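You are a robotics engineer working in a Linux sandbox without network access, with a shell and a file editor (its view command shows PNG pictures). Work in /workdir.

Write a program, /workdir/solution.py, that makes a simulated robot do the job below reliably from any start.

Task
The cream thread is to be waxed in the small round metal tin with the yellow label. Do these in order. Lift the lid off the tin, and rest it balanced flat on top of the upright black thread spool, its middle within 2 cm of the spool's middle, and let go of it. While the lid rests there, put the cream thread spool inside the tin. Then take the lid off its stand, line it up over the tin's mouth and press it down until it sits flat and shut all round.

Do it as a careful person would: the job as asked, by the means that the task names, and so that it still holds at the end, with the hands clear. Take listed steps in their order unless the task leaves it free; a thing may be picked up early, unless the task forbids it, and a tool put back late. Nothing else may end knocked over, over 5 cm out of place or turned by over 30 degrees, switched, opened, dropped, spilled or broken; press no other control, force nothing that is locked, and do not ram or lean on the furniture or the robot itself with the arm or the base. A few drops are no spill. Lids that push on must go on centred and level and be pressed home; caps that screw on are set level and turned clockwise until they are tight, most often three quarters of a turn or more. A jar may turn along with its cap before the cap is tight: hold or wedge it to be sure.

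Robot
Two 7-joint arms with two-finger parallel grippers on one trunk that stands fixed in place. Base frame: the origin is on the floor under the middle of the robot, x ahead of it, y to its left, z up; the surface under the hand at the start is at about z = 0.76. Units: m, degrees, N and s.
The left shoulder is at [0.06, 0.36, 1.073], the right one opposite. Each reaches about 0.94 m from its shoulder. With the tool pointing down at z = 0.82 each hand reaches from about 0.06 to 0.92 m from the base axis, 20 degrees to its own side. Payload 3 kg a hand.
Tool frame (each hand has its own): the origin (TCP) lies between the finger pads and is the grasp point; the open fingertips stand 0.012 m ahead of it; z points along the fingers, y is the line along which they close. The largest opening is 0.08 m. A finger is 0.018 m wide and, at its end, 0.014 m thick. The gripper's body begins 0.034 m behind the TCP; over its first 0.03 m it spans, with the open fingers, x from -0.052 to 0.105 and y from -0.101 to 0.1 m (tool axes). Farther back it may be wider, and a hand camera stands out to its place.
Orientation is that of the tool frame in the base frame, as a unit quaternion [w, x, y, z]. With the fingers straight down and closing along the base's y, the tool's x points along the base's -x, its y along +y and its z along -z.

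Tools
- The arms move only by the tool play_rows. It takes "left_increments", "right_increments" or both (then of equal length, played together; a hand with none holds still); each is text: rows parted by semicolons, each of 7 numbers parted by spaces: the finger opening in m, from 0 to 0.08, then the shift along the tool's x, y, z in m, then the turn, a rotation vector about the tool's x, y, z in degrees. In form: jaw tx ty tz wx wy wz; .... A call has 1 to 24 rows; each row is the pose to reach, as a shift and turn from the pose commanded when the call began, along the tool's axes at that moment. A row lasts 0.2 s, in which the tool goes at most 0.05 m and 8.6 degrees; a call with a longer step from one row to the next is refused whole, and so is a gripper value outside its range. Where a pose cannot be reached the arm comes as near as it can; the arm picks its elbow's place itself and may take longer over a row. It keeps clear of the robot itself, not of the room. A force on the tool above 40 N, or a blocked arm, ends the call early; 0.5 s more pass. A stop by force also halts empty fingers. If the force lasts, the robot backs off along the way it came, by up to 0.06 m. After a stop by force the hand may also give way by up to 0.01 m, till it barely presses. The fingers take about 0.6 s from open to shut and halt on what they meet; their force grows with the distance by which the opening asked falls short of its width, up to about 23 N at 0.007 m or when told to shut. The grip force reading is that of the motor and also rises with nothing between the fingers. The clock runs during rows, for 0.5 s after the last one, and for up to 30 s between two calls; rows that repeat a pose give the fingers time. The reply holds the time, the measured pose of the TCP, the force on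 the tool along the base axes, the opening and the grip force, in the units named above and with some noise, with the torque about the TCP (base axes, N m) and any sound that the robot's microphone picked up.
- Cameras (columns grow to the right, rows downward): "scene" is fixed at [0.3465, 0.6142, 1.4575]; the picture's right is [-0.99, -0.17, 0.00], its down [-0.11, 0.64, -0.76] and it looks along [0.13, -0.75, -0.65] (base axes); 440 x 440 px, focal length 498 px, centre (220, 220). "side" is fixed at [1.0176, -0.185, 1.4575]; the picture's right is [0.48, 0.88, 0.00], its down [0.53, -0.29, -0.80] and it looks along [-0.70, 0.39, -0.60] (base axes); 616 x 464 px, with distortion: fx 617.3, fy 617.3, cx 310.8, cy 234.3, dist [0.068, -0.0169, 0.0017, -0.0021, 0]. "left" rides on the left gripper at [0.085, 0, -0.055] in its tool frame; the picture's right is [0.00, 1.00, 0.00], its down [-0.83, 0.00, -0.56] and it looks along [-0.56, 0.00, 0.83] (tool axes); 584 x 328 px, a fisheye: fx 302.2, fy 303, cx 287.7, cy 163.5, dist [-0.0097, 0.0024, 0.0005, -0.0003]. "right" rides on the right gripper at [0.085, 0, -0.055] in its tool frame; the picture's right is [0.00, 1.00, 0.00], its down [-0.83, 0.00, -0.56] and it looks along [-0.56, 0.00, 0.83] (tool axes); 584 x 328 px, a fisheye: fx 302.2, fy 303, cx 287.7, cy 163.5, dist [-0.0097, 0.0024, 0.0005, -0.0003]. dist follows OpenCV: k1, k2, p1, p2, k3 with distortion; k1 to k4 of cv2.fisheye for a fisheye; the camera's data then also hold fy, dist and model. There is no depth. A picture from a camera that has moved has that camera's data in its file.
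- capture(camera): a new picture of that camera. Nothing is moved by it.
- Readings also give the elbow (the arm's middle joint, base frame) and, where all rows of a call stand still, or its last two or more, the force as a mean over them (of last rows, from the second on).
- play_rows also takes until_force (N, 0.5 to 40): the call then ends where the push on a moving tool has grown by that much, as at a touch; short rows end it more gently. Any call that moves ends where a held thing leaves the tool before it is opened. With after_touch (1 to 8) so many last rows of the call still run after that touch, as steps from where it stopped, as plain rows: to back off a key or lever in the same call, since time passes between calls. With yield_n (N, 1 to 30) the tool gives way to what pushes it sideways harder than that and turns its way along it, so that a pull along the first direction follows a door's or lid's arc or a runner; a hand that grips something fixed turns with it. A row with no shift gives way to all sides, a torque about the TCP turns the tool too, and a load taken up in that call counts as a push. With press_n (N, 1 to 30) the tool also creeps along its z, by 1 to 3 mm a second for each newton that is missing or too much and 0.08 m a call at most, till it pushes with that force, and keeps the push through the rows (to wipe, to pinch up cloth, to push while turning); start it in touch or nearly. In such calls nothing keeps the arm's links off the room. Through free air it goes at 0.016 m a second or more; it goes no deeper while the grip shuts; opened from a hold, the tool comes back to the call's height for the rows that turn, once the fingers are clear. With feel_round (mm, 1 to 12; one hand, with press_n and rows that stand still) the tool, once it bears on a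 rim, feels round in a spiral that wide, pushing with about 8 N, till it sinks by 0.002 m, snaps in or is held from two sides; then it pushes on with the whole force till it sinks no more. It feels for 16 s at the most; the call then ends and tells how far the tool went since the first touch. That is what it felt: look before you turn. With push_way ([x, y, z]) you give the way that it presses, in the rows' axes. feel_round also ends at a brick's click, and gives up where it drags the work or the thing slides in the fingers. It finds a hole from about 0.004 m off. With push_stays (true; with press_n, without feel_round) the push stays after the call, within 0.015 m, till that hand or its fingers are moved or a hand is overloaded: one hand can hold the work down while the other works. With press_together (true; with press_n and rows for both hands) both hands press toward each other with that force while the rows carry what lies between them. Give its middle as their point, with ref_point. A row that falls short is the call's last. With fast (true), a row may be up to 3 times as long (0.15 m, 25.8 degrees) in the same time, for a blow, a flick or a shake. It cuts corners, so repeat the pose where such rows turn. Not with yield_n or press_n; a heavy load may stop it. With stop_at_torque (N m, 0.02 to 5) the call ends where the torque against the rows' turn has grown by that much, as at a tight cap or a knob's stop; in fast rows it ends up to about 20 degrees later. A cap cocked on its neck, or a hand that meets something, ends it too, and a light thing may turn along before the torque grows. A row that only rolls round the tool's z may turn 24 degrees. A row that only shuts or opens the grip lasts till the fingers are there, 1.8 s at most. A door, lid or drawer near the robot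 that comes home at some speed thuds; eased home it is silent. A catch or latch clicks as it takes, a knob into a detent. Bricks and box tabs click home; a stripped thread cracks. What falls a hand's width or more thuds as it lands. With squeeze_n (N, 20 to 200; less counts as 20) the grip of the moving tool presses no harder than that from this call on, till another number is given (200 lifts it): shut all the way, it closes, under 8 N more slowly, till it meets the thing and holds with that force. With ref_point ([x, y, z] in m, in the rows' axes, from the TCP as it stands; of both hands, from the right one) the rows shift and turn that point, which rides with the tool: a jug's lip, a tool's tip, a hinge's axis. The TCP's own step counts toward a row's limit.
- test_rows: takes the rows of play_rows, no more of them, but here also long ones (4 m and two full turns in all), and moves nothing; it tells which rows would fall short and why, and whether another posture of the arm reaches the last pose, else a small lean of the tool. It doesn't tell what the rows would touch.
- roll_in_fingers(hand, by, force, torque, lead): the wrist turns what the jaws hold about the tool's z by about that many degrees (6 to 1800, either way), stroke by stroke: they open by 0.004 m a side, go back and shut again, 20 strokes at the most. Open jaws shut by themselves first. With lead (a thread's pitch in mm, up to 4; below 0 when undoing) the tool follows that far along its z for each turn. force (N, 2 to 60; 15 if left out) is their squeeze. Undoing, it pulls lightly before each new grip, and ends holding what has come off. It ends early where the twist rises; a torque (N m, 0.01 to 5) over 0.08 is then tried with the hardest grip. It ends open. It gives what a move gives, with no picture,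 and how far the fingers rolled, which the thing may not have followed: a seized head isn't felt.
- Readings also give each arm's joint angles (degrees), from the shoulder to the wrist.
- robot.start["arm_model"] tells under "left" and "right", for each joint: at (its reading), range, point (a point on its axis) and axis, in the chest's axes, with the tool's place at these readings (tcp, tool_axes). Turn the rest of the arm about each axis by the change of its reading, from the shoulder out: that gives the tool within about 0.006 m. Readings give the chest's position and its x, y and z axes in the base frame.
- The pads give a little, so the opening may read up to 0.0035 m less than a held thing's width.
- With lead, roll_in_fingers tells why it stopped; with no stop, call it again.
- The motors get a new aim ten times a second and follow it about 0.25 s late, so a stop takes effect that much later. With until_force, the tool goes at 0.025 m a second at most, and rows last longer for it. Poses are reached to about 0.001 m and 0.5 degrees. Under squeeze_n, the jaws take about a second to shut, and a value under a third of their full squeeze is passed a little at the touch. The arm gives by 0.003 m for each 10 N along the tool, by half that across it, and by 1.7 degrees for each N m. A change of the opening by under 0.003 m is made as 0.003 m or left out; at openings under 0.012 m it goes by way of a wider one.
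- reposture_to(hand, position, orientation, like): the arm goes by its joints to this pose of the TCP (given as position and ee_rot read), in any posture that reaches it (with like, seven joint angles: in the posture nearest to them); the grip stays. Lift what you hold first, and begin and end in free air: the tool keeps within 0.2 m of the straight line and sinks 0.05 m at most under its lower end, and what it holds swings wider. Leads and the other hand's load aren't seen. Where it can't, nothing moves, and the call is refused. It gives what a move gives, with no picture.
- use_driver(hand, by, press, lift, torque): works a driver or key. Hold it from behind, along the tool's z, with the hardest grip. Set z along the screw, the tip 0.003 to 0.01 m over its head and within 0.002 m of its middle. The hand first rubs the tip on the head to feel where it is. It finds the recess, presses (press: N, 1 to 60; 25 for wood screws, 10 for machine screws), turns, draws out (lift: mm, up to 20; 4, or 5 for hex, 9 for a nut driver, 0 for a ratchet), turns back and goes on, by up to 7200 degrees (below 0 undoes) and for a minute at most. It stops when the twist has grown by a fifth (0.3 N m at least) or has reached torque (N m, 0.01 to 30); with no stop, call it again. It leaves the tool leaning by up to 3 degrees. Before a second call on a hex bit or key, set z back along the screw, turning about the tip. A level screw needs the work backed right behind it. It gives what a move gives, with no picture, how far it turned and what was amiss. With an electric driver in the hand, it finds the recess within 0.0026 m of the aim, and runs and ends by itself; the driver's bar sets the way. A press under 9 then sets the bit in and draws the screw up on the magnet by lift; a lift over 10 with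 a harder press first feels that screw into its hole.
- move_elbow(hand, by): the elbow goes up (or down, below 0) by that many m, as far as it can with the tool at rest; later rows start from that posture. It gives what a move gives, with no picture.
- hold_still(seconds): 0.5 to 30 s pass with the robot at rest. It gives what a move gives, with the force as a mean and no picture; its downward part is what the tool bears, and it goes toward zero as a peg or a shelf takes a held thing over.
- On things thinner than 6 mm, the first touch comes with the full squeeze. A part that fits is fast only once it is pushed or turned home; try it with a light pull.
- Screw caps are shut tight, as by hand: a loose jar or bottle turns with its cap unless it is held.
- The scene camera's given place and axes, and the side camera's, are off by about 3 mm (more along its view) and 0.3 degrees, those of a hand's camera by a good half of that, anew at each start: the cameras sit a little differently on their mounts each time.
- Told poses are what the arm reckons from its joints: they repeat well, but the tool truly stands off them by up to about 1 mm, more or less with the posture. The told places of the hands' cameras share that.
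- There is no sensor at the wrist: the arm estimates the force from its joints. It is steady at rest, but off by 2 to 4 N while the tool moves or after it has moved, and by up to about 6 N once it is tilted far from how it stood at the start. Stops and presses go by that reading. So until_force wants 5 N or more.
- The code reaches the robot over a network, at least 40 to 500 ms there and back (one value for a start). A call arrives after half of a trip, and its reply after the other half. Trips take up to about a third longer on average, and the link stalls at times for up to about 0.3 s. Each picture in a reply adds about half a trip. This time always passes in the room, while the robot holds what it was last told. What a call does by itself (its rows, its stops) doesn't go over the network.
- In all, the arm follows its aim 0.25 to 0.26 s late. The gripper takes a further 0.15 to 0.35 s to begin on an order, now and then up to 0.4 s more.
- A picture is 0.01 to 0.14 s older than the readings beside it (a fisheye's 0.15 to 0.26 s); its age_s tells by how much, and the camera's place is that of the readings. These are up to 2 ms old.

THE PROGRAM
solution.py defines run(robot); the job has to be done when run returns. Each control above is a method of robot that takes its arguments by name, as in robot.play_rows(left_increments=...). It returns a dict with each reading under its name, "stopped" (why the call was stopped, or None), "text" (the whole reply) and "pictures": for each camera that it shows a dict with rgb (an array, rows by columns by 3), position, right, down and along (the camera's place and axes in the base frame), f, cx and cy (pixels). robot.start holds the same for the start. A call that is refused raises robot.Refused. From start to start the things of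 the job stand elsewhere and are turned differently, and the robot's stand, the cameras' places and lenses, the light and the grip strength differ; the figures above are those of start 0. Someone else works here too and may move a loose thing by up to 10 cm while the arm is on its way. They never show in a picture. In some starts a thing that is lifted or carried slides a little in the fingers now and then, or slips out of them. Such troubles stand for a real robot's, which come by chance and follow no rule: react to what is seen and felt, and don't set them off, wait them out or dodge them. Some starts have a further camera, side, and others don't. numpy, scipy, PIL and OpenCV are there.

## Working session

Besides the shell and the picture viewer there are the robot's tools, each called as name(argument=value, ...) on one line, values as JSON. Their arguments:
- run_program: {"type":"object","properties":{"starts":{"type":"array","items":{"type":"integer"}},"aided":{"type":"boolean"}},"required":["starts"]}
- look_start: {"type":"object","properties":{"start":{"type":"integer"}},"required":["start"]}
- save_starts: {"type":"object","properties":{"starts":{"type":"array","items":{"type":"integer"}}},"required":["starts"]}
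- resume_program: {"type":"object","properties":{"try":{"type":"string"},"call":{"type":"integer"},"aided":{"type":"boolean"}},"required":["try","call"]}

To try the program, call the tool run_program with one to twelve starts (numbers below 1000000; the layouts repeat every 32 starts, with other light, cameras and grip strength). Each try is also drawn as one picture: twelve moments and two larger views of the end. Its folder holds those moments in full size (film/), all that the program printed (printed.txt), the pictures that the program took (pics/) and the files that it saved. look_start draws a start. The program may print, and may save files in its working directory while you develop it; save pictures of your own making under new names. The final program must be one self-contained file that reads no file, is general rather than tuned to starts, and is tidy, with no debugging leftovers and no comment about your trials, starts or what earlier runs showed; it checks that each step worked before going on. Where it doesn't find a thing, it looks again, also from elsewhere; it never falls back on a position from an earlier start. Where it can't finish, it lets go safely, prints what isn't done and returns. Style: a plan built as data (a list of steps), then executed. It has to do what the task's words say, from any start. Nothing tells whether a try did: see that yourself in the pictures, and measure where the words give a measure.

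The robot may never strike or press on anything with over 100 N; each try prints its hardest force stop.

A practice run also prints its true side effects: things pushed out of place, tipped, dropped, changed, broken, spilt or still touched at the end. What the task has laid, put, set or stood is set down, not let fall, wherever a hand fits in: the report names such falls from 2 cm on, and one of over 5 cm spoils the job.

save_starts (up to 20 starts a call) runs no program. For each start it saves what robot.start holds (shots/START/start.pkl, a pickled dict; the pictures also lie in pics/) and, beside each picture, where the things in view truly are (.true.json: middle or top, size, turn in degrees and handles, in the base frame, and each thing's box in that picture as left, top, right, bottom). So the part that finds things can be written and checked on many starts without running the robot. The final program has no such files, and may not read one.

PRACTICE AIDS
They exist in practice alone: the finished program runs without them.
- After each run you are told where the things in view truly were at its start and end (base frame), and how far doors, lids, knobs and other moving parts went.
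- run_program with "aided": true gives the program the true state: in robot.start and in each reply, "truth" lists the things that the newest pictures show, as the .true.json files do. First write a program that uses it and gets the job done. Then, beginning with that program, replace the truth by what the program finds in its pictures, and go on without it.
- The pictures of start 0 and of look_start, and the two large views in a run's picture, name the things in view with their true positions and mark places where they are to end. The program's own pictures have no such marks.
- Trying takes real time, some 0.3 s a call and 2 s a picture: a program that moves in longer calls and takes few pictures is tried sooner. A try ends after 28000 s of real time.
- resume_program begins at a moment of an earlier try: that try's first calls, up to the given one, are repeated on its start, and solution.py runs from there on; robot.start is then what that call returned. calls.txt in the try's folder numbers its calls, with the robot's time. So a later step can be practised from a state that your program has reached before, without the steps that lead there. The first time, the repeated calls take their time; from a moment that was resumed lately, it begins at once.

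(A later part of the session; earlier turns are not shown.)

```bash
cd /workdir && cat src/d0_view.py src/d_see.py; cat dbuild.sh; cat lg.sh; cat recs.py; cat dev/mkinject.py
```

```text
# ---------------------------------------------------------------- seeing

# Tones are weights on the logarithms of red, green and blue; their differences hold in any light.
WARMTH, YELLOW, LIGHT = np.array([[1, 0, -1], [-1, 2, -1], [1 / 3, 1 / 3, 1 / 3]], np.float32)
SPOKES = np.array([heading(degrees) for degrees in range(0, 360, 6)])
GRID = 0.0015
MOUNT_DOUBT = np.repeat([0.002, 0.003], 3)


class View:
    """A picture from a hand camera, with the geometry to read it in the base frame."""

    def __init__(self, picture, mount):
        self.image = cv2.GaussianBlur(np.float32(picture['rgb']), (0, 0), 0.6) + 3
        self.wood = np.log(np.median(self.image.reshape(-1, 3), axis=0))
        self.focal, self.middle = np.array([picture['f'], picture['fy']]), np.array([picture['cx'], picture['cy']])
        self.dist = picture['dist']
        self.told = np.array(picture['position']), np.array([picture[key] for key in ('right', 'down', 'along')]).T
        self.remount(np.zeros(6) if mount is None else mount)

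    def remount(self, mount):
        """Corrects the told place of the camera by a shift and a turn, both in its own axes."""
        position, axes = self.told
        self.position, self.axes = position + axes @ mount[:3], axes @ Rotation.from_rotvec(mount[3:]).as_matrix()

    def project(self, points):
        local = (points - self.position) @ self.axes
        off_axis = np.hypot(local[..., 0], local[..., 1]) + 1e-9
        angle = np.arctan2(off_axis, local[..., 2])
        bent = angle * np.polyval([*self.dist[::-1], 1], angle ** 2)
        return local[..., :2] * (bent / off_axis)[..., None] * self.focal + self.middle

    def on_level(self, points, z):
        """Where the lines of sight through the points meet the level z."""
        sights = points - self.position
        return self.position + sights * (z - self.position[2]) / sights[..., 2:]

    def slant(self, point):
        """The angle of the line of sight to the point from straight down."""
        return np.degrees(np.arctan2(distance(point, self.position), self.position[2] - point[2]))

    def blur(self, point):
        """How far an edge that is seen at this point may be off."""
        return 0.0003 + 0.003 * np.linalg.norm(point - self.position)

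    def shows(self, points, above_fingers=False):
        height, width = self.image.shape[:2]
        last_row = self.middle[1] + 0.27 * self.focal[1] if above_fingers else height - 1
        pixels = self.project(points)
        return np.all((pixels >= 0) & (pixels <= [width - 1, last_row]), axis=-1)

    def colours(self, points):
        """The logarithms of the colours seen toward a table of points; the wood's outside the picture."""
        pixels = np.float32(self.project(points))
        return np.log(cv2.remap(self.image, pixels, None, cv2.INTER_LINEAR, borderValue=np.exp(self.wood).tolist()))

    def colour(self, points):
        return np.median(self.colours(points).reshape(-1, 3), axis=0)

    def chart(self, z):
        """The bench at the level z as if seen from straight above: a grid of points and their colours."""
        reach = np.clip(2 * (self.position[2] - z), 0.16, 0.5)
        spans = [np.arange(max(low, middle - reach), min(high, middle + reach), GRID)
                 for (low, high), middle in zip(BENCH, self.position)]
        points = np.stack(np.meshgrid(*spans, [z], indexing='ij'), axis=-1)[:, :, 0]
        return points, self.colours(points)

    def edge(self, centre, radius, reach, tone, step):
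        """A point on each spoke of a round edge near this radius, and whether the tone falls by `step` there."""
        width, pitch = 8, max(0.0002, 0.0008 * np.linalg.norm(centre - self.position))
        count = int(reach / pitch) + width
        points = ring(centre, radius - count * pitch, radius + count * pitch, 2 * count + 1)
        kernel = np.sign(np.arange(width, -width - 1, -1))[None] * np.hanning(2 * width + 3)[1:-1]
        colours, kernel = self.colours(points), 2 * kernel / np.abs(kernel).sum()
        fall = cv2.filter2D(colours @ tone, -1, kernel)[:, width:-width]
        change = np.linalg.norm(cv2.filter2D(np.exp(colours), -1, kernel), axis=2)[:, width:-width]
        strongest = np.argmax(change * (fall > 0.6 * fall.max(1, keepdims=True)), axis=1)
        found = points[np.arange(len(points)), strongest + width]
        return found, (fall.max(1) > step) & self.shows(found)


def ring(centre, inner, outer, steps=5):
    return centre + SPOKES[:, None] * np.linspace(inner, outer, steps)[None, :, None]


def around(chart, inner, outer):
    """The mean of a chart over a ring around each of its points."""
    offsets = GRID * np.arange(-int(outer / GRID), int(outer / GRID) + 1)
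    radii = np.hypot(*np.meshgrid(offsets, offsets))
    kernel = np.float32((radii >= inner) & (radii <= outer))
    return cv2.filter2D(np.float32(chart), -1, kernel / kernel.sum())


def peaks(view, points, score, least, count):
    """The best few local peaks of a score over a chart."""
    found = (score > least) & (score == cv2.dilate(score, np.ones((15, 15))))
    ranked = points[found][np.argsort(-score[found])]
    return [point for point in ranked if view.slant(point) < 72][:count]


def fit_circle(points, radii, centre, slack, stiffness=1e-5):
    """Centre and scale of the circles of these radii that most points lie on, and how many points do."""
    def misses(guess):
        return np.r_[np.hypot(*(points[:, :2] - guess[:2]).T) - guess[2] * radii, 0.0]

    def cost(guess):
        return np.r_[np.arctan(misses(guess) / width) * width, stiffness * (guess[2] - 1)]

    guess = np.r_[centre[:2], 1.0]
    for width in (4 * slack, slack):
        guess = least_squares(cost, guess, x_scale=[0.001, 0.001, 0.05]).x
    return at(guess, centre[2]), guess[2], np.sum(np.abs(misses(guess)[:-1]) < slack)


def measure_dot(view, centre):
    """The middle of the lid's yellow dot near this point, its height told by its size; or None."""
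    for reach in (0.006, 0.005, 0.002):
        points, sharp = view.edge(centre, DOT_R, reach, WARMTH + YELLOW, 0.15)
        centre, scale, count = fit_circle(points[sharp], DOT_R, centre, view.blur(centre))
        if not 0.5 < scale < 2:
            return None
        centre = view.position + (centre - view.position) / scale
    contrast = view.colour(ring(centre, 0, 0.007)) - view.colours(ring(centre, 0.014, 0.028))
    least, usual, most = np.percentile(contrast @ WARMTH, [8, 50, 92])
    yellow = np.median(contrast @ YELLOW)
    if np.linalg.norm(centre - view.position) < 0.26:   # close by, the shape is proof enough even in glare
        return centre if count >= 44 and usual > 0.2 and 0.1 < yellow < 0.8 else None
    return centre if count >= 44 and least > 0.2 and most - least < 0.6 and 0.25 < yellow < 0.8 else None


def measure_mouth(view, centre):
    """The middle of the open tin's mouth near this point, from its near lip and its far rim; or None."""
    near = SPOKES @ heading(bearing(view.position - centre))
    for reach in (0.005, 0.003, 0.0015):
        lip, on_lip = view.edge(centre + LIP_Z * UP, LIP_R, reach, WARMTH, 0.12)
        rim, on_rim = view.edge(centre + RIM_Z * UP, RIM_R, reach, -WARMTH, 0.08)
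        lip, rim = lip[on_lip & (near > -0.1)], rim[on_rim & (near < 0.4)]
        radii = np.repeat([LIP_R, RIM_R], [len(lip), len(rim)])
        centre, _, count = fit_circle(np.vstack([lip, rim]), radii, centre, view.blur(centre), stiffness=0.3)
    wax = view.colour(ring(centre, 0.012, 0.024)) - view.colour(ring(centre, 0.031, 0.035))
    return centre if count >= 36 and wax @ WARMTH > 0.25 and wax @ YELLOW > 0.18 else None


def measure_spool(view, centre):
    """The name and the middle of the top of an upright spool near this point; or None."""
    pale = (view.wood - view.colour(ring(centre, 0.006, 0.011))) @ WARMTH > 0.25
    for reach in (0.004, 0.002) if pale else ():
        points, sharp = view.edge(centre, SPOOL_R, reach, LIGHT - WARMTH, 0.12)
        centre, scale, count = fit_circle(points[sharp], SPOOL_R, centre, view.blur(centre))
    if pale and (count < 44 or not 0.92 < scale < 1.12):
        return None
    toward, top = bearing(view.position - centre), ring(centre, 0.006, 0.011)
    side = np.array([[centre + 0.011 * heading(toward + turn) - depth * UP for turn in range(-24, 25, 12)]
                     for depth in np.linspace(0.018, 0.027, 5)])
    flange = view.colour(top)
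    thread = view.colour(side) - flange
    hole = np.percentile((view.colours(ring(centre, 0, 0.002)) - flange) @ LIGHT, 20)
    if hole > -0.25 or not 15 < view.slant(centre) < MOST_SLANT or not view.shows(side, True).all():
        return None
    depth = thread @ LIGHT + 0.5 * hole
    if not pale:
        even = np.ptp(np.percentile(view.colours(top) @ LIGHT, [5, 95])) < 0.4
        return ('brown', centre) if even and depth < -1.5 and thread @ LIGHT < -0.8 else None
    if depth < -2.12:
        return 'black', centre
    return ('cream', centre) if thread @ YELLOW > 0.02 else None


def measure_lying_spool(view, centre):
    """The middle and the heading of a pale spool that lies on its side near this point, by its outline; or None."""
    rims = np.vstack([SPOOL_R * SPOKES[::2] + end * SPOOL_H / 2 * UP for end in (-1, 1)])

    def misses(guess):
        solid = at(guess, centre[2]) + Rotation.from_euler('ZY', [guess[2], 90], degrees=True).apply(rims)
        normals = Rotation.from_euler('z', guess[2], degrees=True).apply(SPOKES).T
        outline = np.max(view.on_level(solid, centre[2]) @ normals, axis=0)
        return np.arctan(np.max(points @ normals - outline, axis=1) / slack)

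    slack, guesses = 0.001 + view.blur(centre), [np.r_[centre[:2], yaw] for yaw in (0, 60, 120)]
    for _ in range(2):
        points, sharp = view.edge(centre, 0.026, 0.015, -WARMTH, 0.15)
        points = points[sharp]
        if len(points) < 40:
            return None
        fits = [least_squares(misses, guess, x_scale=[0.001, 0.001, 5], max_nfev=25) for guess in guesses]
        fit = min(fits, key=lambda fit: fit.cost)
        centre, guesses = at(fit.x, centre[2]), [fit.x]
    thread = view.colours(ring(centre, 0, 0.008)) - view.colour(ring(centre, 0.032, 0.04))
    if np.sum(np.abs(fit.fun) < np.pi / 4) < 44 or np.percentile(thread @ LIGHT, 20) < 0.25:
        return None
    return (centre, fit.x[2]) if view.shows(ring(centre, 0.03, 0.03, 1), above_fingers=True).all() else None


def find_lying_spool(view, table):
    points, colours = view.chart(table + SPOOL_R)
    score = np.minimum(*(around(tone, 0, 0.013) - around(tone, 0.029, 0.037)
                         for tone in (colours @ -WARMTH, colours @ LIGHT / 2)))
    spools = (measure_lying_spool(view, point) for point in peaks(view, points, score, 0.15, 8))
    return next(filter(None, spools), None)


def find_spools(view, table):
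    points, colours = view.chart(table + SPOOL_H)
    light, warmth = colours @ LIGHT, np.minimum(colours @ WARMTH, view.wood @ WARMTH)
    flange = around(light, 0.005, 0.011)
    uneven = np.sqrt(np.maximum(around(light ** 2, 0.005, 0.011) - flange ** 2, 0))
    holed = np.minimum(flange - around(light, 0, 0.002), 0.6) - 2 * uneven
    pale = np.maximum(around(warmth, 0.017, 0.022) - around(warmth, 0.005, 0.011), 0)
    spools = filter(None, [measure_spool(view, point) for point in peaks(view, points, holed + pale, 0.15, 8)])
    return dict(sorted(spools, key=lambda spool: -distance(spool[1], view.position)))


def find_dot(view, level):
    """The middle of the lid's top, if the lid lies at about this level or somewhat lower; or None."""
    points, colours = view.chart(level)
    waxy = colours @ (WARMTH + YELLOW)
    score = around(waxy, 0, 0.007) - around(waxy, 0.015, 0.023)
    dots = (measure_dot(view, point) for point in peaks(view, points, score, 0.3, 5))
    return next((dot for dot in dots if dot is not None), None)


def find_mouth(view, table):
    points, colours = view.chart(table + TIN_H)
    waxy = colours @ (WARMTH + YELLOW)
    score = around(waxy, 0.012, 0.025) - around(waxy, 0.031, 0.036)
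    mouths = (measure_mouth(view, point) for point in peaks(view, points, score, 0.3, 3))
    return next((mouth for mouth in mouths if mouth is not None), None)


def find_things(view, table, lid_fast):
    """The middles of the tops of the job's things that stand in the view, by name."""
    def plain(point):
        return point is not None and view.slant(point) < MOST_SLANT and view.shows(point, above_fingers=True)

    things = find_spools(view, table)
    dot, mouth = find_dot(view, table + SPOOL_H + 0.01), find_mouth(view, table)
    if plain(dot):
        levels = table + np.array([LID_H, SPOOL_H + LID_H, SHUT_H if lid_fast else LOOSE_H])
        level = min(levels, key=lambda z: abs(z - dot[2]))
        if abs(dot[2] - level) < 0.015:
            things['lid'] = view.on_level(dot, level)
    if plain(mouth):
        things['tin'] = mouth
    return things


def fit_mount(sightings):
    """The correction of the camera's place that makes the sightings (view, point) of one thing agree."""
    sights = [(point - view.position) @ view.axes for view, point in sightings]
    level = sightings[0][1][2]

    def misses(mount):
        points = []
        for (view, _), sight in zip(sightings, sights):
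            view.remount(mount)
            points.append(view.on_level(view.position + view.axes @ sight, level))
        return np.r_[(points - np.mean(points, axis=0)).ravel() / 0.0003, mount / MOUNT_DOUBT]

    return least_squares(misses, np.zeros(6), loss='soft_l1', f_scale=2, x_scale=MOUNT_DOUBT).x
cat src/a_head.py src/b_arm.py src/c_hand.py src/d0_view.py ${1:-src/d_see.py} src/e_job.py dev/logger.py $2 > solution.py
n=${1:-$(ls -d runs/* | tail -1 | sed 's/runs\///;s/_.*//')}; for d in runs/${n}_*; do echo "== $d"; grep -v 'as much as was asked' $d/log.txt | grep -vE "${2:-^    [a-z]}" | sed 's/^done: .*/./;s/the commanded pose.*//' | tr '\n' ' ' | sed 's/  */ /g' | cut -c1-1200; echo; tail -3 $d/printed.txt; done
import json,sys
for l in open(sys.argv[1]+'/rec.jsonl'):
    r=json.loads(l)
    if len(sys.argv)>2 and not float(sys.argv[2])<=r['t']<=float(sys.argv[3]): continue
    print('%.0f'%r['t'],r['hand'][0],'/'.join(r['tags'][-2:]),[round(v,4) for v in r['pos']],r['gap'],' '.join('%s%s/%s'%(k[:3],str(t['centre']).replace(' ',''),t['tilt']) for k,t in r['truth'].items() if k!='brown'))
import sys,glob,json
T={}
for s in range(20):
    for f in sorted(glob.glob(f'shots/{s}/**/*.true.json',recursive=True)):
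        t=json.load(open(f)); t=t if isinstance(t,list) else t['things']
        for x in t:
            if x['name']=='small wax polish tin': T[s]=x['centre'][:2]
s=open('dev/inject.py').read().replace('TINS={}','TINS=%r'%T).replace('FAULTS={}','FAULTS='+sys.argv[1])
open('/tmp/inject.py','w').write(s); print(T)
```

```bash
cd /workdir && ls runs | tail -15; cat runs/033_start41/printed.txt | tail -40; ls runs/033_start41
```

```text
032_start39
032_start41
032_start43
032_start45
032_start46
032_start47
032_start48
032_start50
033_start34
033_start36
033_start39
033_start41
033_start43
033_start46
033_start50
calls.txt
film
film.png
log.txt
pics
printed.txt
rec.jsonl
solution.py
trace.txt
```

```bash
cd /workdir && cat runs/033_start41/log.txt | cut -c1-200; python recs.py runs/033_start41 300 600 | cut -c1-260
```

```text
FAULT 9 ('drop', 'cream', 'lower_spool', 0.3, 50)
    look_for (('lid', 'tin', 'black', 'cream'), [])
    look_for (('lid', 'tin'), [])
    reach ('left', [((0, 0), 5)], 't=16')
    sight l lid [0.4276 0.0023 0.8354] err [-0.4 -0.7]
    sight l lid [0.4269 0.0023 0.8354] err [-1.1 -0.7]
    touch 0.8354
done: find and gauge the tin
    look_for (('lid', 'tin'), [])
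    reach ('left', [((0, 0), 5)], 't=30')
    sight l lid [0.4273 0.0022 0.8354] err [-0.7 -0.8]
    calibrate [-0.0001  0.0008 -0.0012 -0.      0.0013  0.0022]
    sight l lid [0.4283 0.0025 0.8354] err [ 0.3 -0.5]
    hold_plan ('right', -15)
    sight r lid [0.4268 0.0049 0.8354] err [-1.2  1.9]
    sight r lid [0.426  0.0048 0.8354] err [-2.   1.8]
    sight r lid [0.4253 0.0051 0.8354] err [-2.7  2.1]
    set_jaw ((0.0,), 0.0717, [])
    touch 0.8353
    set_jaw ((0.08,), 0.0801, [])
    set_jaw ((0.0,), 0.0689, [])
    set_jaw ((0.08,), 0.0798, ['pop'])
    set_jaw ((0.08,), 0.0801, ['pop'])
done: pull the lid loose
    look_for (('lid', 'tin', 'black'), [])
    reach ('right', [((0, 0), 5), ((0, 0), 6)], 't=110')
    sight r lid [0.4259 0.0029 0.8366] err [-1.1  1.9]
    calibrate [ 0.      0.0008 -0.0021  0.0002  0.0007  0.001 ]
    sight r lid [0.4265 0.0025 0.8366] err [-0.5  1.5]
    set_jaw ((0.0,), 0.0689, ['pop'])
    held: grip [0.3452 0.     6.7179] seen [-0.0106  0.9598  7.1873] true (array([-0.9, -1.1,  7.2]), 0)
    sight r black [0.3701 0.1856 0.803 ] err [-0.9  1.6]
    touch 0.8015
    set_jaw ((0.08,), 0.0798, ['pop'])
    sight r lid [0.3707 0.1859 0.8065] err [-1.3  1.9]
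done: rest the lid on the black spool
    look_for (('tin', 'black', 'lid'), [])
    look_for (('cream',), [])
    reach ('left', [((0, 0), 6), ((0, 0), 5)], 't=157')
    sight l cream [ 0.43   -0.1634  0.803 ] err [-0.  -0.4]
    sight l cream [ 0.4303 -0.1635  0.803 ] err [ 0.3 -0.5]
    set_jaw ((0.0,), 0.0269, ['pop'])
    THUD move
DROPPED
put the cream spool in the tin: the cream has slipped out of the fingers
    look_for (('tin', 'black', 'lid'), [])
    look_for (('cream',), [])
    reach ('right', [((75, 0), 14), ((0, 0), 8)], 't=201')
    sight r cream [ 0.4818 -0.142   0.788 ] err [-1.2  3. ]
    sight r cream [ 0.4824 -0.1417  0.788 ] err [-0.6  3.3]
    set_jaw ((0.0,), 0.0157, ['pop'])
    sight r tin [0.4268 0.003  0.831 ] err [-0.2  2. ]
    set_jaw ((0.031,), 0.0308, ['pop'])
    set_jaw ((0.0,), 0.0, ['pop'])
    touch None
put the cream spool in the tin: the cream spool is not in the tin
    look_for (('tin', 'black', 'lid'), [])
    look_for (('cream',), ['cream'])
    reach ('left', [((0, 0), 5)], 't=305')
    sight l tin [0.4271 0.0006 0.831 ] err [ 0.1 -0.4]
    sight l tin [0.4269 0.0005 0.831 ] err [-0.1 -0.5]
    touch None
put the cream spool in the tin: the cream spool is not in the tin
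    look_for (('tin', 'black', 'lid'), [])
    look_for (('cream',), ['cream'])
    reach ('right', [((0, 0), 5)], 't=387')
    sight r tin [0.4265 0.0028 0.831 ] err [-0.5  1.8]
    sight r tin [0.4262 0.003  0.831 ] err [-0.8  2. ]
    touch None
put the cream spool in the tin: the cream spool is not in the tin
    look_for (('tin', 'black', 'lid'), [])
    look_for (('cream',), ['cream'])
    reach ('left', [((-45, 0), 7)], 't=468')
    sight l tin [0.4271 0.0008 0.831 ] err [ 0.1 -0.2]
    sight l tin [0.427  0.0008 0.831 ] err [-0.  -0.2]
    touch 0.7876
done: put the cream spool in the tin
    look_for (('lid', 'tin', 'black'), [])
    reach ('right', [((0, 0), 6), ((-45, 0), 12)], 't=492')
    sight r lid [0.3708 0.186  0.8065] err [-1.2  2. ]
    sight r lid [0.3711 0.1861 0.8065] err [-0.9  2.1]
    set_jaw ((0.0,), 0.0689, ['pop'])
    held: grip [-0.1225  0.      7.2179] seen [-0.0989  0.6477  8.1184] true (array([-0.8, -0.6,  6.8]), 0)
    sight r tin [0.4271 0.0031 0.831 ] err [0.1 2.1]
    set_jaw ((0.08,), 0.0798, ['pop'])
    sight r lid [0.4273 0.0023 0.8366] err [0.3 1.3]
done: lay the lid on the tin
    look_for (('lid', 'tin'), [])
    reach ('left', [((-45, 0), 7)], 't=530')
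    sight l lid [ 0.4274 -0.0002  0.8366] err [ 0.4 -1.2]
    sight l lid [0.4275 0.     0.8366] err [ 0.5 -1. ]
    STOP stopped in row 8 (left hand): the force on the tool changed by as much as was asked; the c
press the lid shut: the left hand was stopped: stopped in row 8 (left hand): the force on the tool changed by as much as was asked; the commanded pose now lies on the row's line, as far along as the t
    look_for (('lid', 'tin'), [])
    reach ('left', [((45, 0), 10)], 't=550')
    sight l lid [0.4273 0.0007 0.8354] err [ 0.3 -0.3]
    sight l lid [0.4273 0.0007 0.8354] err [ 0.3 -0.3]
    STOP stopped in row 8 (left hand): the force on the tool changed by as much as was asked; the c
press the lid shut: the left hand was stopped: stopped in row 8 (left hand): the force on the tool changed by as much as was asked; the commanded pose now lies on the row's line, as far along as the t
    look_for (('lid', 'tin'), [])
    reach ('left', [((-90, 0), 9)], 't=567')
    sight l lid [0.4275 0.0005 0.8354] err [ 0.5 -0.5]
    sight l lid [0.4276 0.0002 0.8354] err [ 0.6 -0.8]
    STOP stopped in row 8 (left hand): the force on the tool changed by as much as was asked; the c
press the lid shut: the left hand was stopped: stopped in row 8 (left hand): the force on the tool changed by as much as was asked; the commanded pose now lies on the row's line, as far along as the t
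    look_for (('lid', 'tin'), [])
    reach ('left', [((90, 0), 20)], 't=584')
    sight l lid [0.4271 0.0006 0.8354] err [-0.9 -0.4]
    sight l lid [0.4272 0.0004 0.8354] err [-0.8 -0.6]
    STOP stopped in row 8 (left hand): the force on the tool changed by as much as was asked; the c
press the lid shut: the left hand was stopped: stopped in row 8 (left hand): the force on the tool changed by as much as was asked; the commanded pose now lies on the row's line, as far along as the t
    look_for (('lid', 'tin'), [])
    reach ('left', [((0, 0), 13)], 't=602')
press the lid shut: the lid is no longer where it was
    look_for (('lid', 'tin'), ['lid'])
press the lid shut: not found: lid
not done: press the lid shut; take the hands away
301 r g/load_tin [0.4598, -0.3009, 0.9994] 0.0 tin[0.427,0.001,0.795]/0 lid[0.372,0.184,0.805]/0 bla[0.371,0.184,0.781]/0 cre[0.43,0.001,0.778]/90
305 r g/load_tin [0.6195, -0.3002, 1.0] 0.0 tin[0.427,0.001,0.795]/0 lid[0.372,0.184,0.805]/0 bla[0.371,0.184,0.781]/0 cre[0.43,0.001,0.778]/90
312 l approach/load_tin [0.4423, 0.0044, 0.9499] 0.0 tin[0.427,0.001,0.795]/0 lid[0.372,0.184,0.805]/0 bla[0.371,0.184,0.781]/0 cre[0.43,0.001,0.778]/90
315 l approach/load_tin [0.4223, 0.0009, 0.8908] 0.0 tin[0.427,0.001,0.795]/0 lid[0.372,0.184,0.805]/0 bla[0.371,0.184,0.781]/0 cre[0.43,0.001,0.778]/90
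330 l g/load_tin [0.4276, 0.0002, 1.0001] 0.0 tin[0.427,0.001,0.795]/0 lid[0.372,0.184,0.805]/0 bla[0.371,0.184,0.781]/0 cre[0.429,0.001,0.778]/90
335 l g/load_tin [0.3077, 0.0004, 1.0003] 0.0 tin[0.427,0.001,0.795]/0 lid[0.372,0.184,0.805]/0 bla[0.371,0.184,0.781]/0 cre[0.429,0.001,0.778]/90
339 l g/load_tin [0.3002, 0.0603, 1.0005] 0.0 tin[0.427,0.001,0.795]/0 lid[0.372,0.184,0.805]/0 bla[0.371,0.184,0.781]/0 cre[0.429,0.001,0.778]/90
344 l g/load_tin [0.46, 0.0601, 0.9999] 0.0 tin[0.427,0.001,0.795]/0 lid[0.372,0.184,0.805]/0 bla[0.371,0.184,0.781]/0 cre[0.429,0.001,0.778]/90
348 l g/load_tin [0.6194, 0.0603, 1.0004] 0.0 tin[0.427,0.001,0.795]/0 lid[0.372,0.184,0.805]/0 bla[0.371,0.184,0.781]/0 cre[0.429,0.001,0.778]/90
356 r g/load_tin [0.3003, -0.0601, 1.0] 0.0 tin[0.427,0.001,0.795]/0 lid[0.372,0.184,0.805]/0 bla[0.371,0.184,0.781]/0 cre[0.429,0.001,0.778]/90
361 r g/load_tin [0.46, -0.0603, 1.0001] 0.0 tin[0.427,0.001,0.795]/0 lid[0.372,0.184,0.805]/0 bla[0.371,0.184,0.781]/0 cre[0.429,0.001,0.778]/90
365 r g/load_tin [0.6198, -0.0603, 1.0002] 0.0 tin[0.427,0.001,0.795]/0 lid[0.372,0.184,0.805]/0 bla[0.371,0.184,0.781]/0 cre[0.429,0.001,0.778]/90
372 l g/load_tin [0.4597, 0.3007, 1.0001] 0.0 tin[0.427,0.001,0.795]/0 lid[0.372,0.184,0.805]/0 bla[0.371,0.184,0.781]/0 cre[0.429,0.001,0.778]/90
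376 l g/load_tin [0.6197, 0.3005, 0.9994] 0.0 tin[0.427,0.001,0.795]/0 lid[0.372,0.184,0.805]/0 bla[0.371,0.184,0.781]/0 cre[0.429,0.001,0.778]/90
383 r g/load_tin [0.4603, -0.3002, 1.0008] 0.0 tin[0.427,0.001,0.795]/0 lid[0.372,0.184,0.805]/0 bla[0.371,0.184,0.781]/0 cre[0.429,0.001,0.778]/90
387 r g/load_tin [0.6195, -0.3, 0.9999] 0.0 tin[0.427,0.001,0.795]/0 lid[0.372,0.184,0.805]/0 bla[0.371,0.184,0.781]/0 cre[0.429,0.001,0.778]/90
391 r approach/load_tin [0.4436, 0.0037, 0.9506] 0.0 tin[0.427,0.001,0.795]/0 lid[0.372,0.184,0.805]/0 bla[0.371,0.184,0.781]/0 cre[0.429,0.001,0.778]/90
394 r approach/load_tin [0.4223, 0.002, 0.891] 0.0 tin[0.427,0.001,0.795]/0 lid[0.372,0.184,0.805]/0 bla[0.371,0.184,0.781]/0 cre[0.429,0.001,0.778]/90
409 r g/load_tin [0.4265, 0.0031, 0.9998] 0.0 tin[0.427,0.001,0.795]/0 lid[0.372,0.184,0.805]/0 bla[0.371,0.184,0.781]/0 cre[0.428,0.0,0.778]/90
414 r g/load_tin [0.3062, 0.0022, 1.0] 0.0 tin[0.427,0.001,0.795]/0 lid[0.372,0.184,0.805]/0 bla[0.371,0.184,0.781]/0 cre[0.428,0.0,0.778]/90
422 l g/load_tin [0.3006, 0.0603, 0.9999] 0.0 tin[0.427,0.001,0.795]/0 lid[0.372,0.184,0.805]/0 bla[0.371,0.184,0.781]/0 cre[0.428,0.0,0.778]/90
427 l g/load_tin [0.4596, 0.0604, 1.0001] 0.0 tin[0.427,0.001,0.795]/0 lid[0.372,0.184,0.805]/0 bla[0.371,0.184,0.781]/0 cre[0.428,0.0,0.778]/90
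431 l g/load_tin [0.6197, 0.0606, 1.0007] 0.0 tin[0.427,0.001,0.795]/0 lid[0.372,0.184,0.805]/0 bla[0.371,0.184,0.781]/0 cre[0.428,0.0,0.778]/90
439 r g/load_tin [0.3001, -0.0595, 1.0] 0.0 tin[0.427,0.001,0.795]/0 lid[0.372,0.184,0.805]/0 bla[0.371,0.184,0.781]/0 cre[0.428,0.0,0.778]/90
444 r g/load_tin [0.4601, -0.0602, 1.0] 0.0 tin[0.427,0.001,0.795]/0 lid[0.372,0.184,0.805]/0 bla[0.371,0.184,0.781]/0 cre[0.428,0.0,0.778]/90
448 r g/load_tin [0.6201, -0.0601, 1.0001] 0.0 tin[0.427,0.001,0.795]/0 lid[0.372,0.184,0.805]/0 bla[0.371,0.184,0.781]/0 cre[0.428,0.0,0.778]/90
455 l g/load_tin [0.4596, 0.3004, 0.9998] 0.0 tin[0.427,0.001,0.795]/0 lid[0.372,0.184,0.805]/0 bla[0.371,0.184,0.781]/0 cre[0.428,0.0,0.778]/90
458 l g/load_tin [0.6201, 0.3002, 1.0001] 0.0 tin[0.427,0.001,0.795]/0 lid[0.372,0.184,0.805]/0 bla[0.371,0.184,0.781]/0 cre[0.428,0.0,0.778]/90
465 r g/load_tin [0.4596, -0.2997, 1.0006] 0.0 tin[0.427,0.001,0.795]/0 lid[0.372,0.184,0.805]/0 bla[0.371,0.184,0.781]/0 cre[0.428,0.0,0.778]/90
468 r g/load_tin [0.62, -0.3001, 1.0004] 0.0 tin[0.427,0.001,0.795]/0 lid[0.372,0.184,0.805]/0 bla[0.371,0.184,0.781]/0 cre[0.428,0.0,0.778]/90
476 l approach/load_tin [0.4378, -0.0063, 0.9499] 0.0 tin[0.427,0.001,0.795]/0 lid[0.372,0.184,0.805]/0 bla[0.371,0.184,0.781]/0 cre[0.428,0.0,0.778]/90
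478 l approach/load_tin [0.4248, 0.0039, 0.8913] 0.0 tin[0.427,0.001,0.795]/0 lid[0.372,0.184,0.805]/0 bla[0.371,0.184,0.781]/0 cre[0.428,0.0,0.778]/90
502 r take_lid/lay_lid [0.3774, 0.1833, 0.9498] 0.0798 tin[0.427,0.001,0.795]/0 lid[0.372,0.184,0.805]/0 bla[0.371,0.184,0.781]/0 cre[0.38,0.54,1.059]/89
505 r take_lid/lay_lid [0.3656, 0.186, 0.8665] 0.0798 tin[0.427,0.001,0.795]/0 lid[0.372,0.184,0.805]/0 bla[0.371,0.184,0.781]/0 cre[0.38,0.54,1.059]/89
517 r g/lay_lid [0.4469, -0.015, 0.8798] 0.0689 tin[0.427,0.001,0.795]/0 lid[0.447,-0.016,0.871]/0 bla[0.371,0.184,0.781]/0 cre[0.38,0.54,1.058]/89
530 r g/lay_lid [0.4464, -0.016, 0.8796] 0.0798 tin[0.427,0.001,0.795]/0 lid[0.427,0.001,0.835]/0 bla[0.371,0.184,0.781]/0 cre[0.38,0.54,1.058]/89
540 l over_lid/press_lid [0.4394, -0.0099, 0.9499] 0.0 tin[0.427,0.001,0.795]/0 lid[0.427,0.001,0.835]/0 bla[0.371,0.184,0.781]/0 cre[0.44,-0.009,0.928]/89
542 l over_lid/press_lid [0.4239, 0.0032, 0.8965] 0.0 tin[0.427,0.001,0.795]/0 lid[0.427,0.001,0.835]/0 bla[0.371,0.184,0.781]/0 cre[0.424,0.004,0.875]/89
545 l over_lid/press_lid [0.4381, 0.0174, 0.916] 0.0 tin[0.427,0.001,0.795]/0 lid[0.427,0.001,0.835]/0 bla[0.371,0.184,0.781]/0 cre[0.438,0.018,0.894]/89
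556 l over_lid/press_lid [0.4395, 0.0118, 0.9498] 0.0 tin[0.427,0.001,0.795]/0 lid[0.427,0.001,0.833]/0 bla[0.371,0.184,0.781]/0 cre[0.438,0.012,0.929]/91
559 l over_lid/press_lid [0.4232, -0.0027, 0.896] 0.0 tin[0.427,0.001,0.795]/0 lid[0.427,0.001,0.833]/0 bla[0.371,0.184,0.781]/0 cre[0.422,-0.003,0.875]/91
561 l over_lid/press_lid [0.4101, 0.0111, 0.9149] 0.0 tin[0.427,0.001,0.795]/0 lid[0.427,0.001,0.833]/0 bla[0.371,0.184,0.781]/0 cre[0.409,0.011,0.894]/91
573 l over_lid/press_lid [0.4278, -0.0159, 0.9499] 0.0 tin[0.427,0.001,0.795]/0 lid[0.427,0.001,0.833]/0 bla[0.371,0.184,0.781]/0 cre[0.429,-0.015,0.929]/90
576 l over_lid/press_lid [0.4276, 0.0058, 0.895] 0.0 tin[0.427,0.001,0.795]/0 lid[0.427,0.001,0.833]/0 bla[0.371,0.184,0.781]/0 cre[0.429,0.006,0.874]/90
578 l over_lid/press_lid [0.4473, 0.0055, 0.9153] 0.0 tin[0.427,0.001,0.795]/0 lid[0.427,0.001,0.833]/0 bla[0.371,0.184,0.781]/0 cre[0.448,0.006,0.894]/90
591 l over_lid/press_lid [0.4274, 0.0164, 0.9503] 0.0 tin[0.428,0.001,0.795]/0 lid[0.428,0.001,0.833]/0 bla[0.371,0.184,0.781]/0 cre[0.426,0.016,0.929]/90
594 l over_lid/press_lid [0.4268, -0.0037, 0.8951] 0.0 tin[0.428,0.001,0.795]/0 lid[0.428,0.001,0.833]/0 bla[0.371,0.184,0.781]/0 cre[0.425,-0.004,0.874]/90
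596 l over_lid/press_lid [0.4077, -0.0039, 0.9151] 0.0 tin[0.428,0.001,0.795]/0 lid[0.428,0.001,0.833]/0 bla[0.371,0.184,0.781]/0 cre[0.406,-0.005,0.894]/90
```

```bash
cd /workdir && cat dev/logger.py; cat dev/inject.py
```

```text
import json,sys as _sys
LOG=open('log.txt','w'); REC=open('rec.jsonl','w'); IDS={}; LAST={}
def print(*a): LOG.write(' '.join(str(v) for v in a)+'\n'); LOG.flush()
np.set_printoptions(precision=4,suppress=True,linewidth=200)
def _ident(truth):
    out={}; sp=[t for t in truth if t['name']=='thread spool']
    if not IDS:
        IDS.update(zip(('black','cream'),sp))
    for t in truth:
        if t['name']=='lid': out['lid']=t
        if t['name']=='small wax polish tin': out['tin']=t
    rest=[]
    for t in sp:
        k=[k for k in IDS if k not in out and np.linalg.norm(np.array(IDS[k]['centre'])-t['centre'])<0.006]
        if k: out[k[0]]=IDS[k[0]]=t
        else: rest.append(t)
    for t in rest:
        if 'brown' not in IDS and t['yaw']==-90: out['brown']=IDS['brown']=t; continue
        k=[k for k in ('cream','black') if k not in out]
        if k:
            k=min(k,key=lambda k:abs((IDS[k]['yaw']-t['yaw']+180)%360-180)*0.002+np.linalg.norm(np.array(IDS[k]['centre'])-t['centre'])); out[k]=IDS[k]=t
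    return out
_look=Hand.look
def look(self):
    if not IDS and self.link.robot.start.get('truth'): _ident(self.link.robot.start['truth'])
    v=_look(self); r=self.link.readings
    truth=_ident(r['truth']) if r.get('truth') else {}
    LAST.clear(); LAST.update(truth)
    f=_sys._getframe(1); tags=[]
    while f and f.f_code.co_name!='run': tags.append(f.f_code.co_name); f=f.f_back
    REC.write(json.dumps(dict(hand=self.name,cam=v.told[0].tolist(),tags=tags,fast=self.link.sounds[-1:]!=['pop'],t=r['clock'],gap=self.gap,jaw=self.jaw,pos=self.read('position').tolist(),rot=self.rot.tolist(),mount=None if self.mount is None else list(self.mount),carry=self.load and self.load.name,
        offset=self.load and self.load.offset.tolist(),truth={k:{a:t.get(a) for a in ('centre','tilt','yaw','box','foot_top_z')} for k,t in truth.items()}))+'\n'); REC.flush()
    return v
Hand.look=look
def _wrap(cls,name,show):
    f=getattr(cls,name)
    def g(self,*a,**k):
        r=f(self,*a,**k); print('   ',name,show(self,a,r)); return r
    setattr(cls,name,g)
def _azl(R): return (round(bearing(-R[:,0])),round(np.degrees(np.arccos(min(1,-R[2,2])))))
def _err(name,p): return (np.round((p-LAST[name]['centre'])[:2]*1000,1) if name in LAST else '')
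_wrap(Job,'reach',lambda s,a,r:(r[0].name,[(_azl(x.rot),round(x.cost)) for x in r[1]],'t=%.0f'%s.link.readings['clock']))
_wrap(Job,'hold_plan',lambda s,a,r:(r[0].name,r[2]))
_wrap(Job,'sight',lambda s,a,r:'%s %s %s err %s'%(a[0].name[0],a[1],r,_err(a[1],r)))
_wrap(Job,'calibrate',lambda s,a,r:a[0].mount)
_wrap(Job,'look_for',lambda s,a,r:(a,r))
_wrap(Hand,'touch',lambda s,a,r:r and round(float(r),4))
_wrap(Hand,'set_jaw',lambda s,a,r:(a,r,s.link.sounds))
_follow=Job.follow_lid
def follow(s,h,v):
    b=h.load.offset; _follow(s,h,v)
    print('    held: grip %s seen %s true %s'%(b*1000,h.load.offset*1000 if h.load.offset is not b else None,'lid' in LAST and ((1000*h.rot.T@(LAST['lid']['centre']+0.002*UP-h.read('position'))).round(1),LAST['lid']['tilt'])))
Job.follow_lid=follow
_call=Link.call
def call(self,control,**k):
    r=_call(self,control,**k)
    f=_sys._getframe(2).f_code.co_name
    if r.get('stopped') and _sys._getframe(3).f_code.co_name!='touch' and f!='touch': print('    STOP',r['stopped'][:90])
    if 'thud' in r['text']: print('    THUD',f)
    if f=='press_lid': print('    press',[(r[h+'_position'][2],r[h+'_force'][2]) for h in HANDS if r[h+'_position'][2]<0.9],self.sounds)
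    return r
Link.call=call

TR=open('trace.txt','w')
_move=Hand.move
def move(self,position=None,rot=None,*a,**k):
    goal=self.position if position is None else np.asarray(position)
    r=_move(self,position,rot,*a,**k); f=_sys._getframe(1); tags=[]
    while f and len(tags)<3 and f.f_code.co_name!='run':
        if f.f_code.co_name not in('g','go'): tags.append(f.f_code.co_name)
        f=f.f_back
    R=Rotation.from_quat(np.roll(self.read('ee_rot'), -1)).as_matrix()
    TR.write('%.1f %s %s %s miss %s %.1f q %s F %s gap %.4f %s\n'%(self.link.readings['clock'],self.name[0],'/'.join(tags[:2]),goal,((self.read('position')-goal)*1000).round(1),angle_between(R,self.rot),self.read('joint angles').round(),self.read('force').round(),self.gap,'STOP' if r else '')); TR.flush()
    return r
Hand.move=move

TINS={}
FAULTS={}
_run=run
def run(robot):
    global LEANS
    tin=[t for t in robot.start['truth'] if t['name']=='small wax polish tin'][0]['centre']
    layout=min(TINS,key=lambda k:distance(TINS[k],tin)); fault=FAULTS.get(layout,('none',)); print('FAULT',layout,fault)
    if fault[0]=='lean': LEANS=tuple(l for l in LEANS if l>=fault[1])
    if fault[0]=='drop':
        _,name,where,share,tilt=fault; state={'done':False}; go=Hand.go
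        def bad(self,position=None,rot=None,**k):
            if not state['done'] and self.load and self.load.name==name and _sys._getframe(1).f_code.co_name==where and distance(position,self.position)>0.02:
                state['done']=True; r0=self.rot
                self.move(self.position+share*(position-self.position),r0@Rotation.from_euler('y',tilt,degrees=True).as_matrix())
                self.move(jaw=min(.08,self.gap+.012),dwell=2); self.move(rot=r0); self.move(jaw=0.0,dwell=1); print('DROPPED')
            return go(self,position,rot,**k)
        Hand.go=bad
    _run(robot)
```

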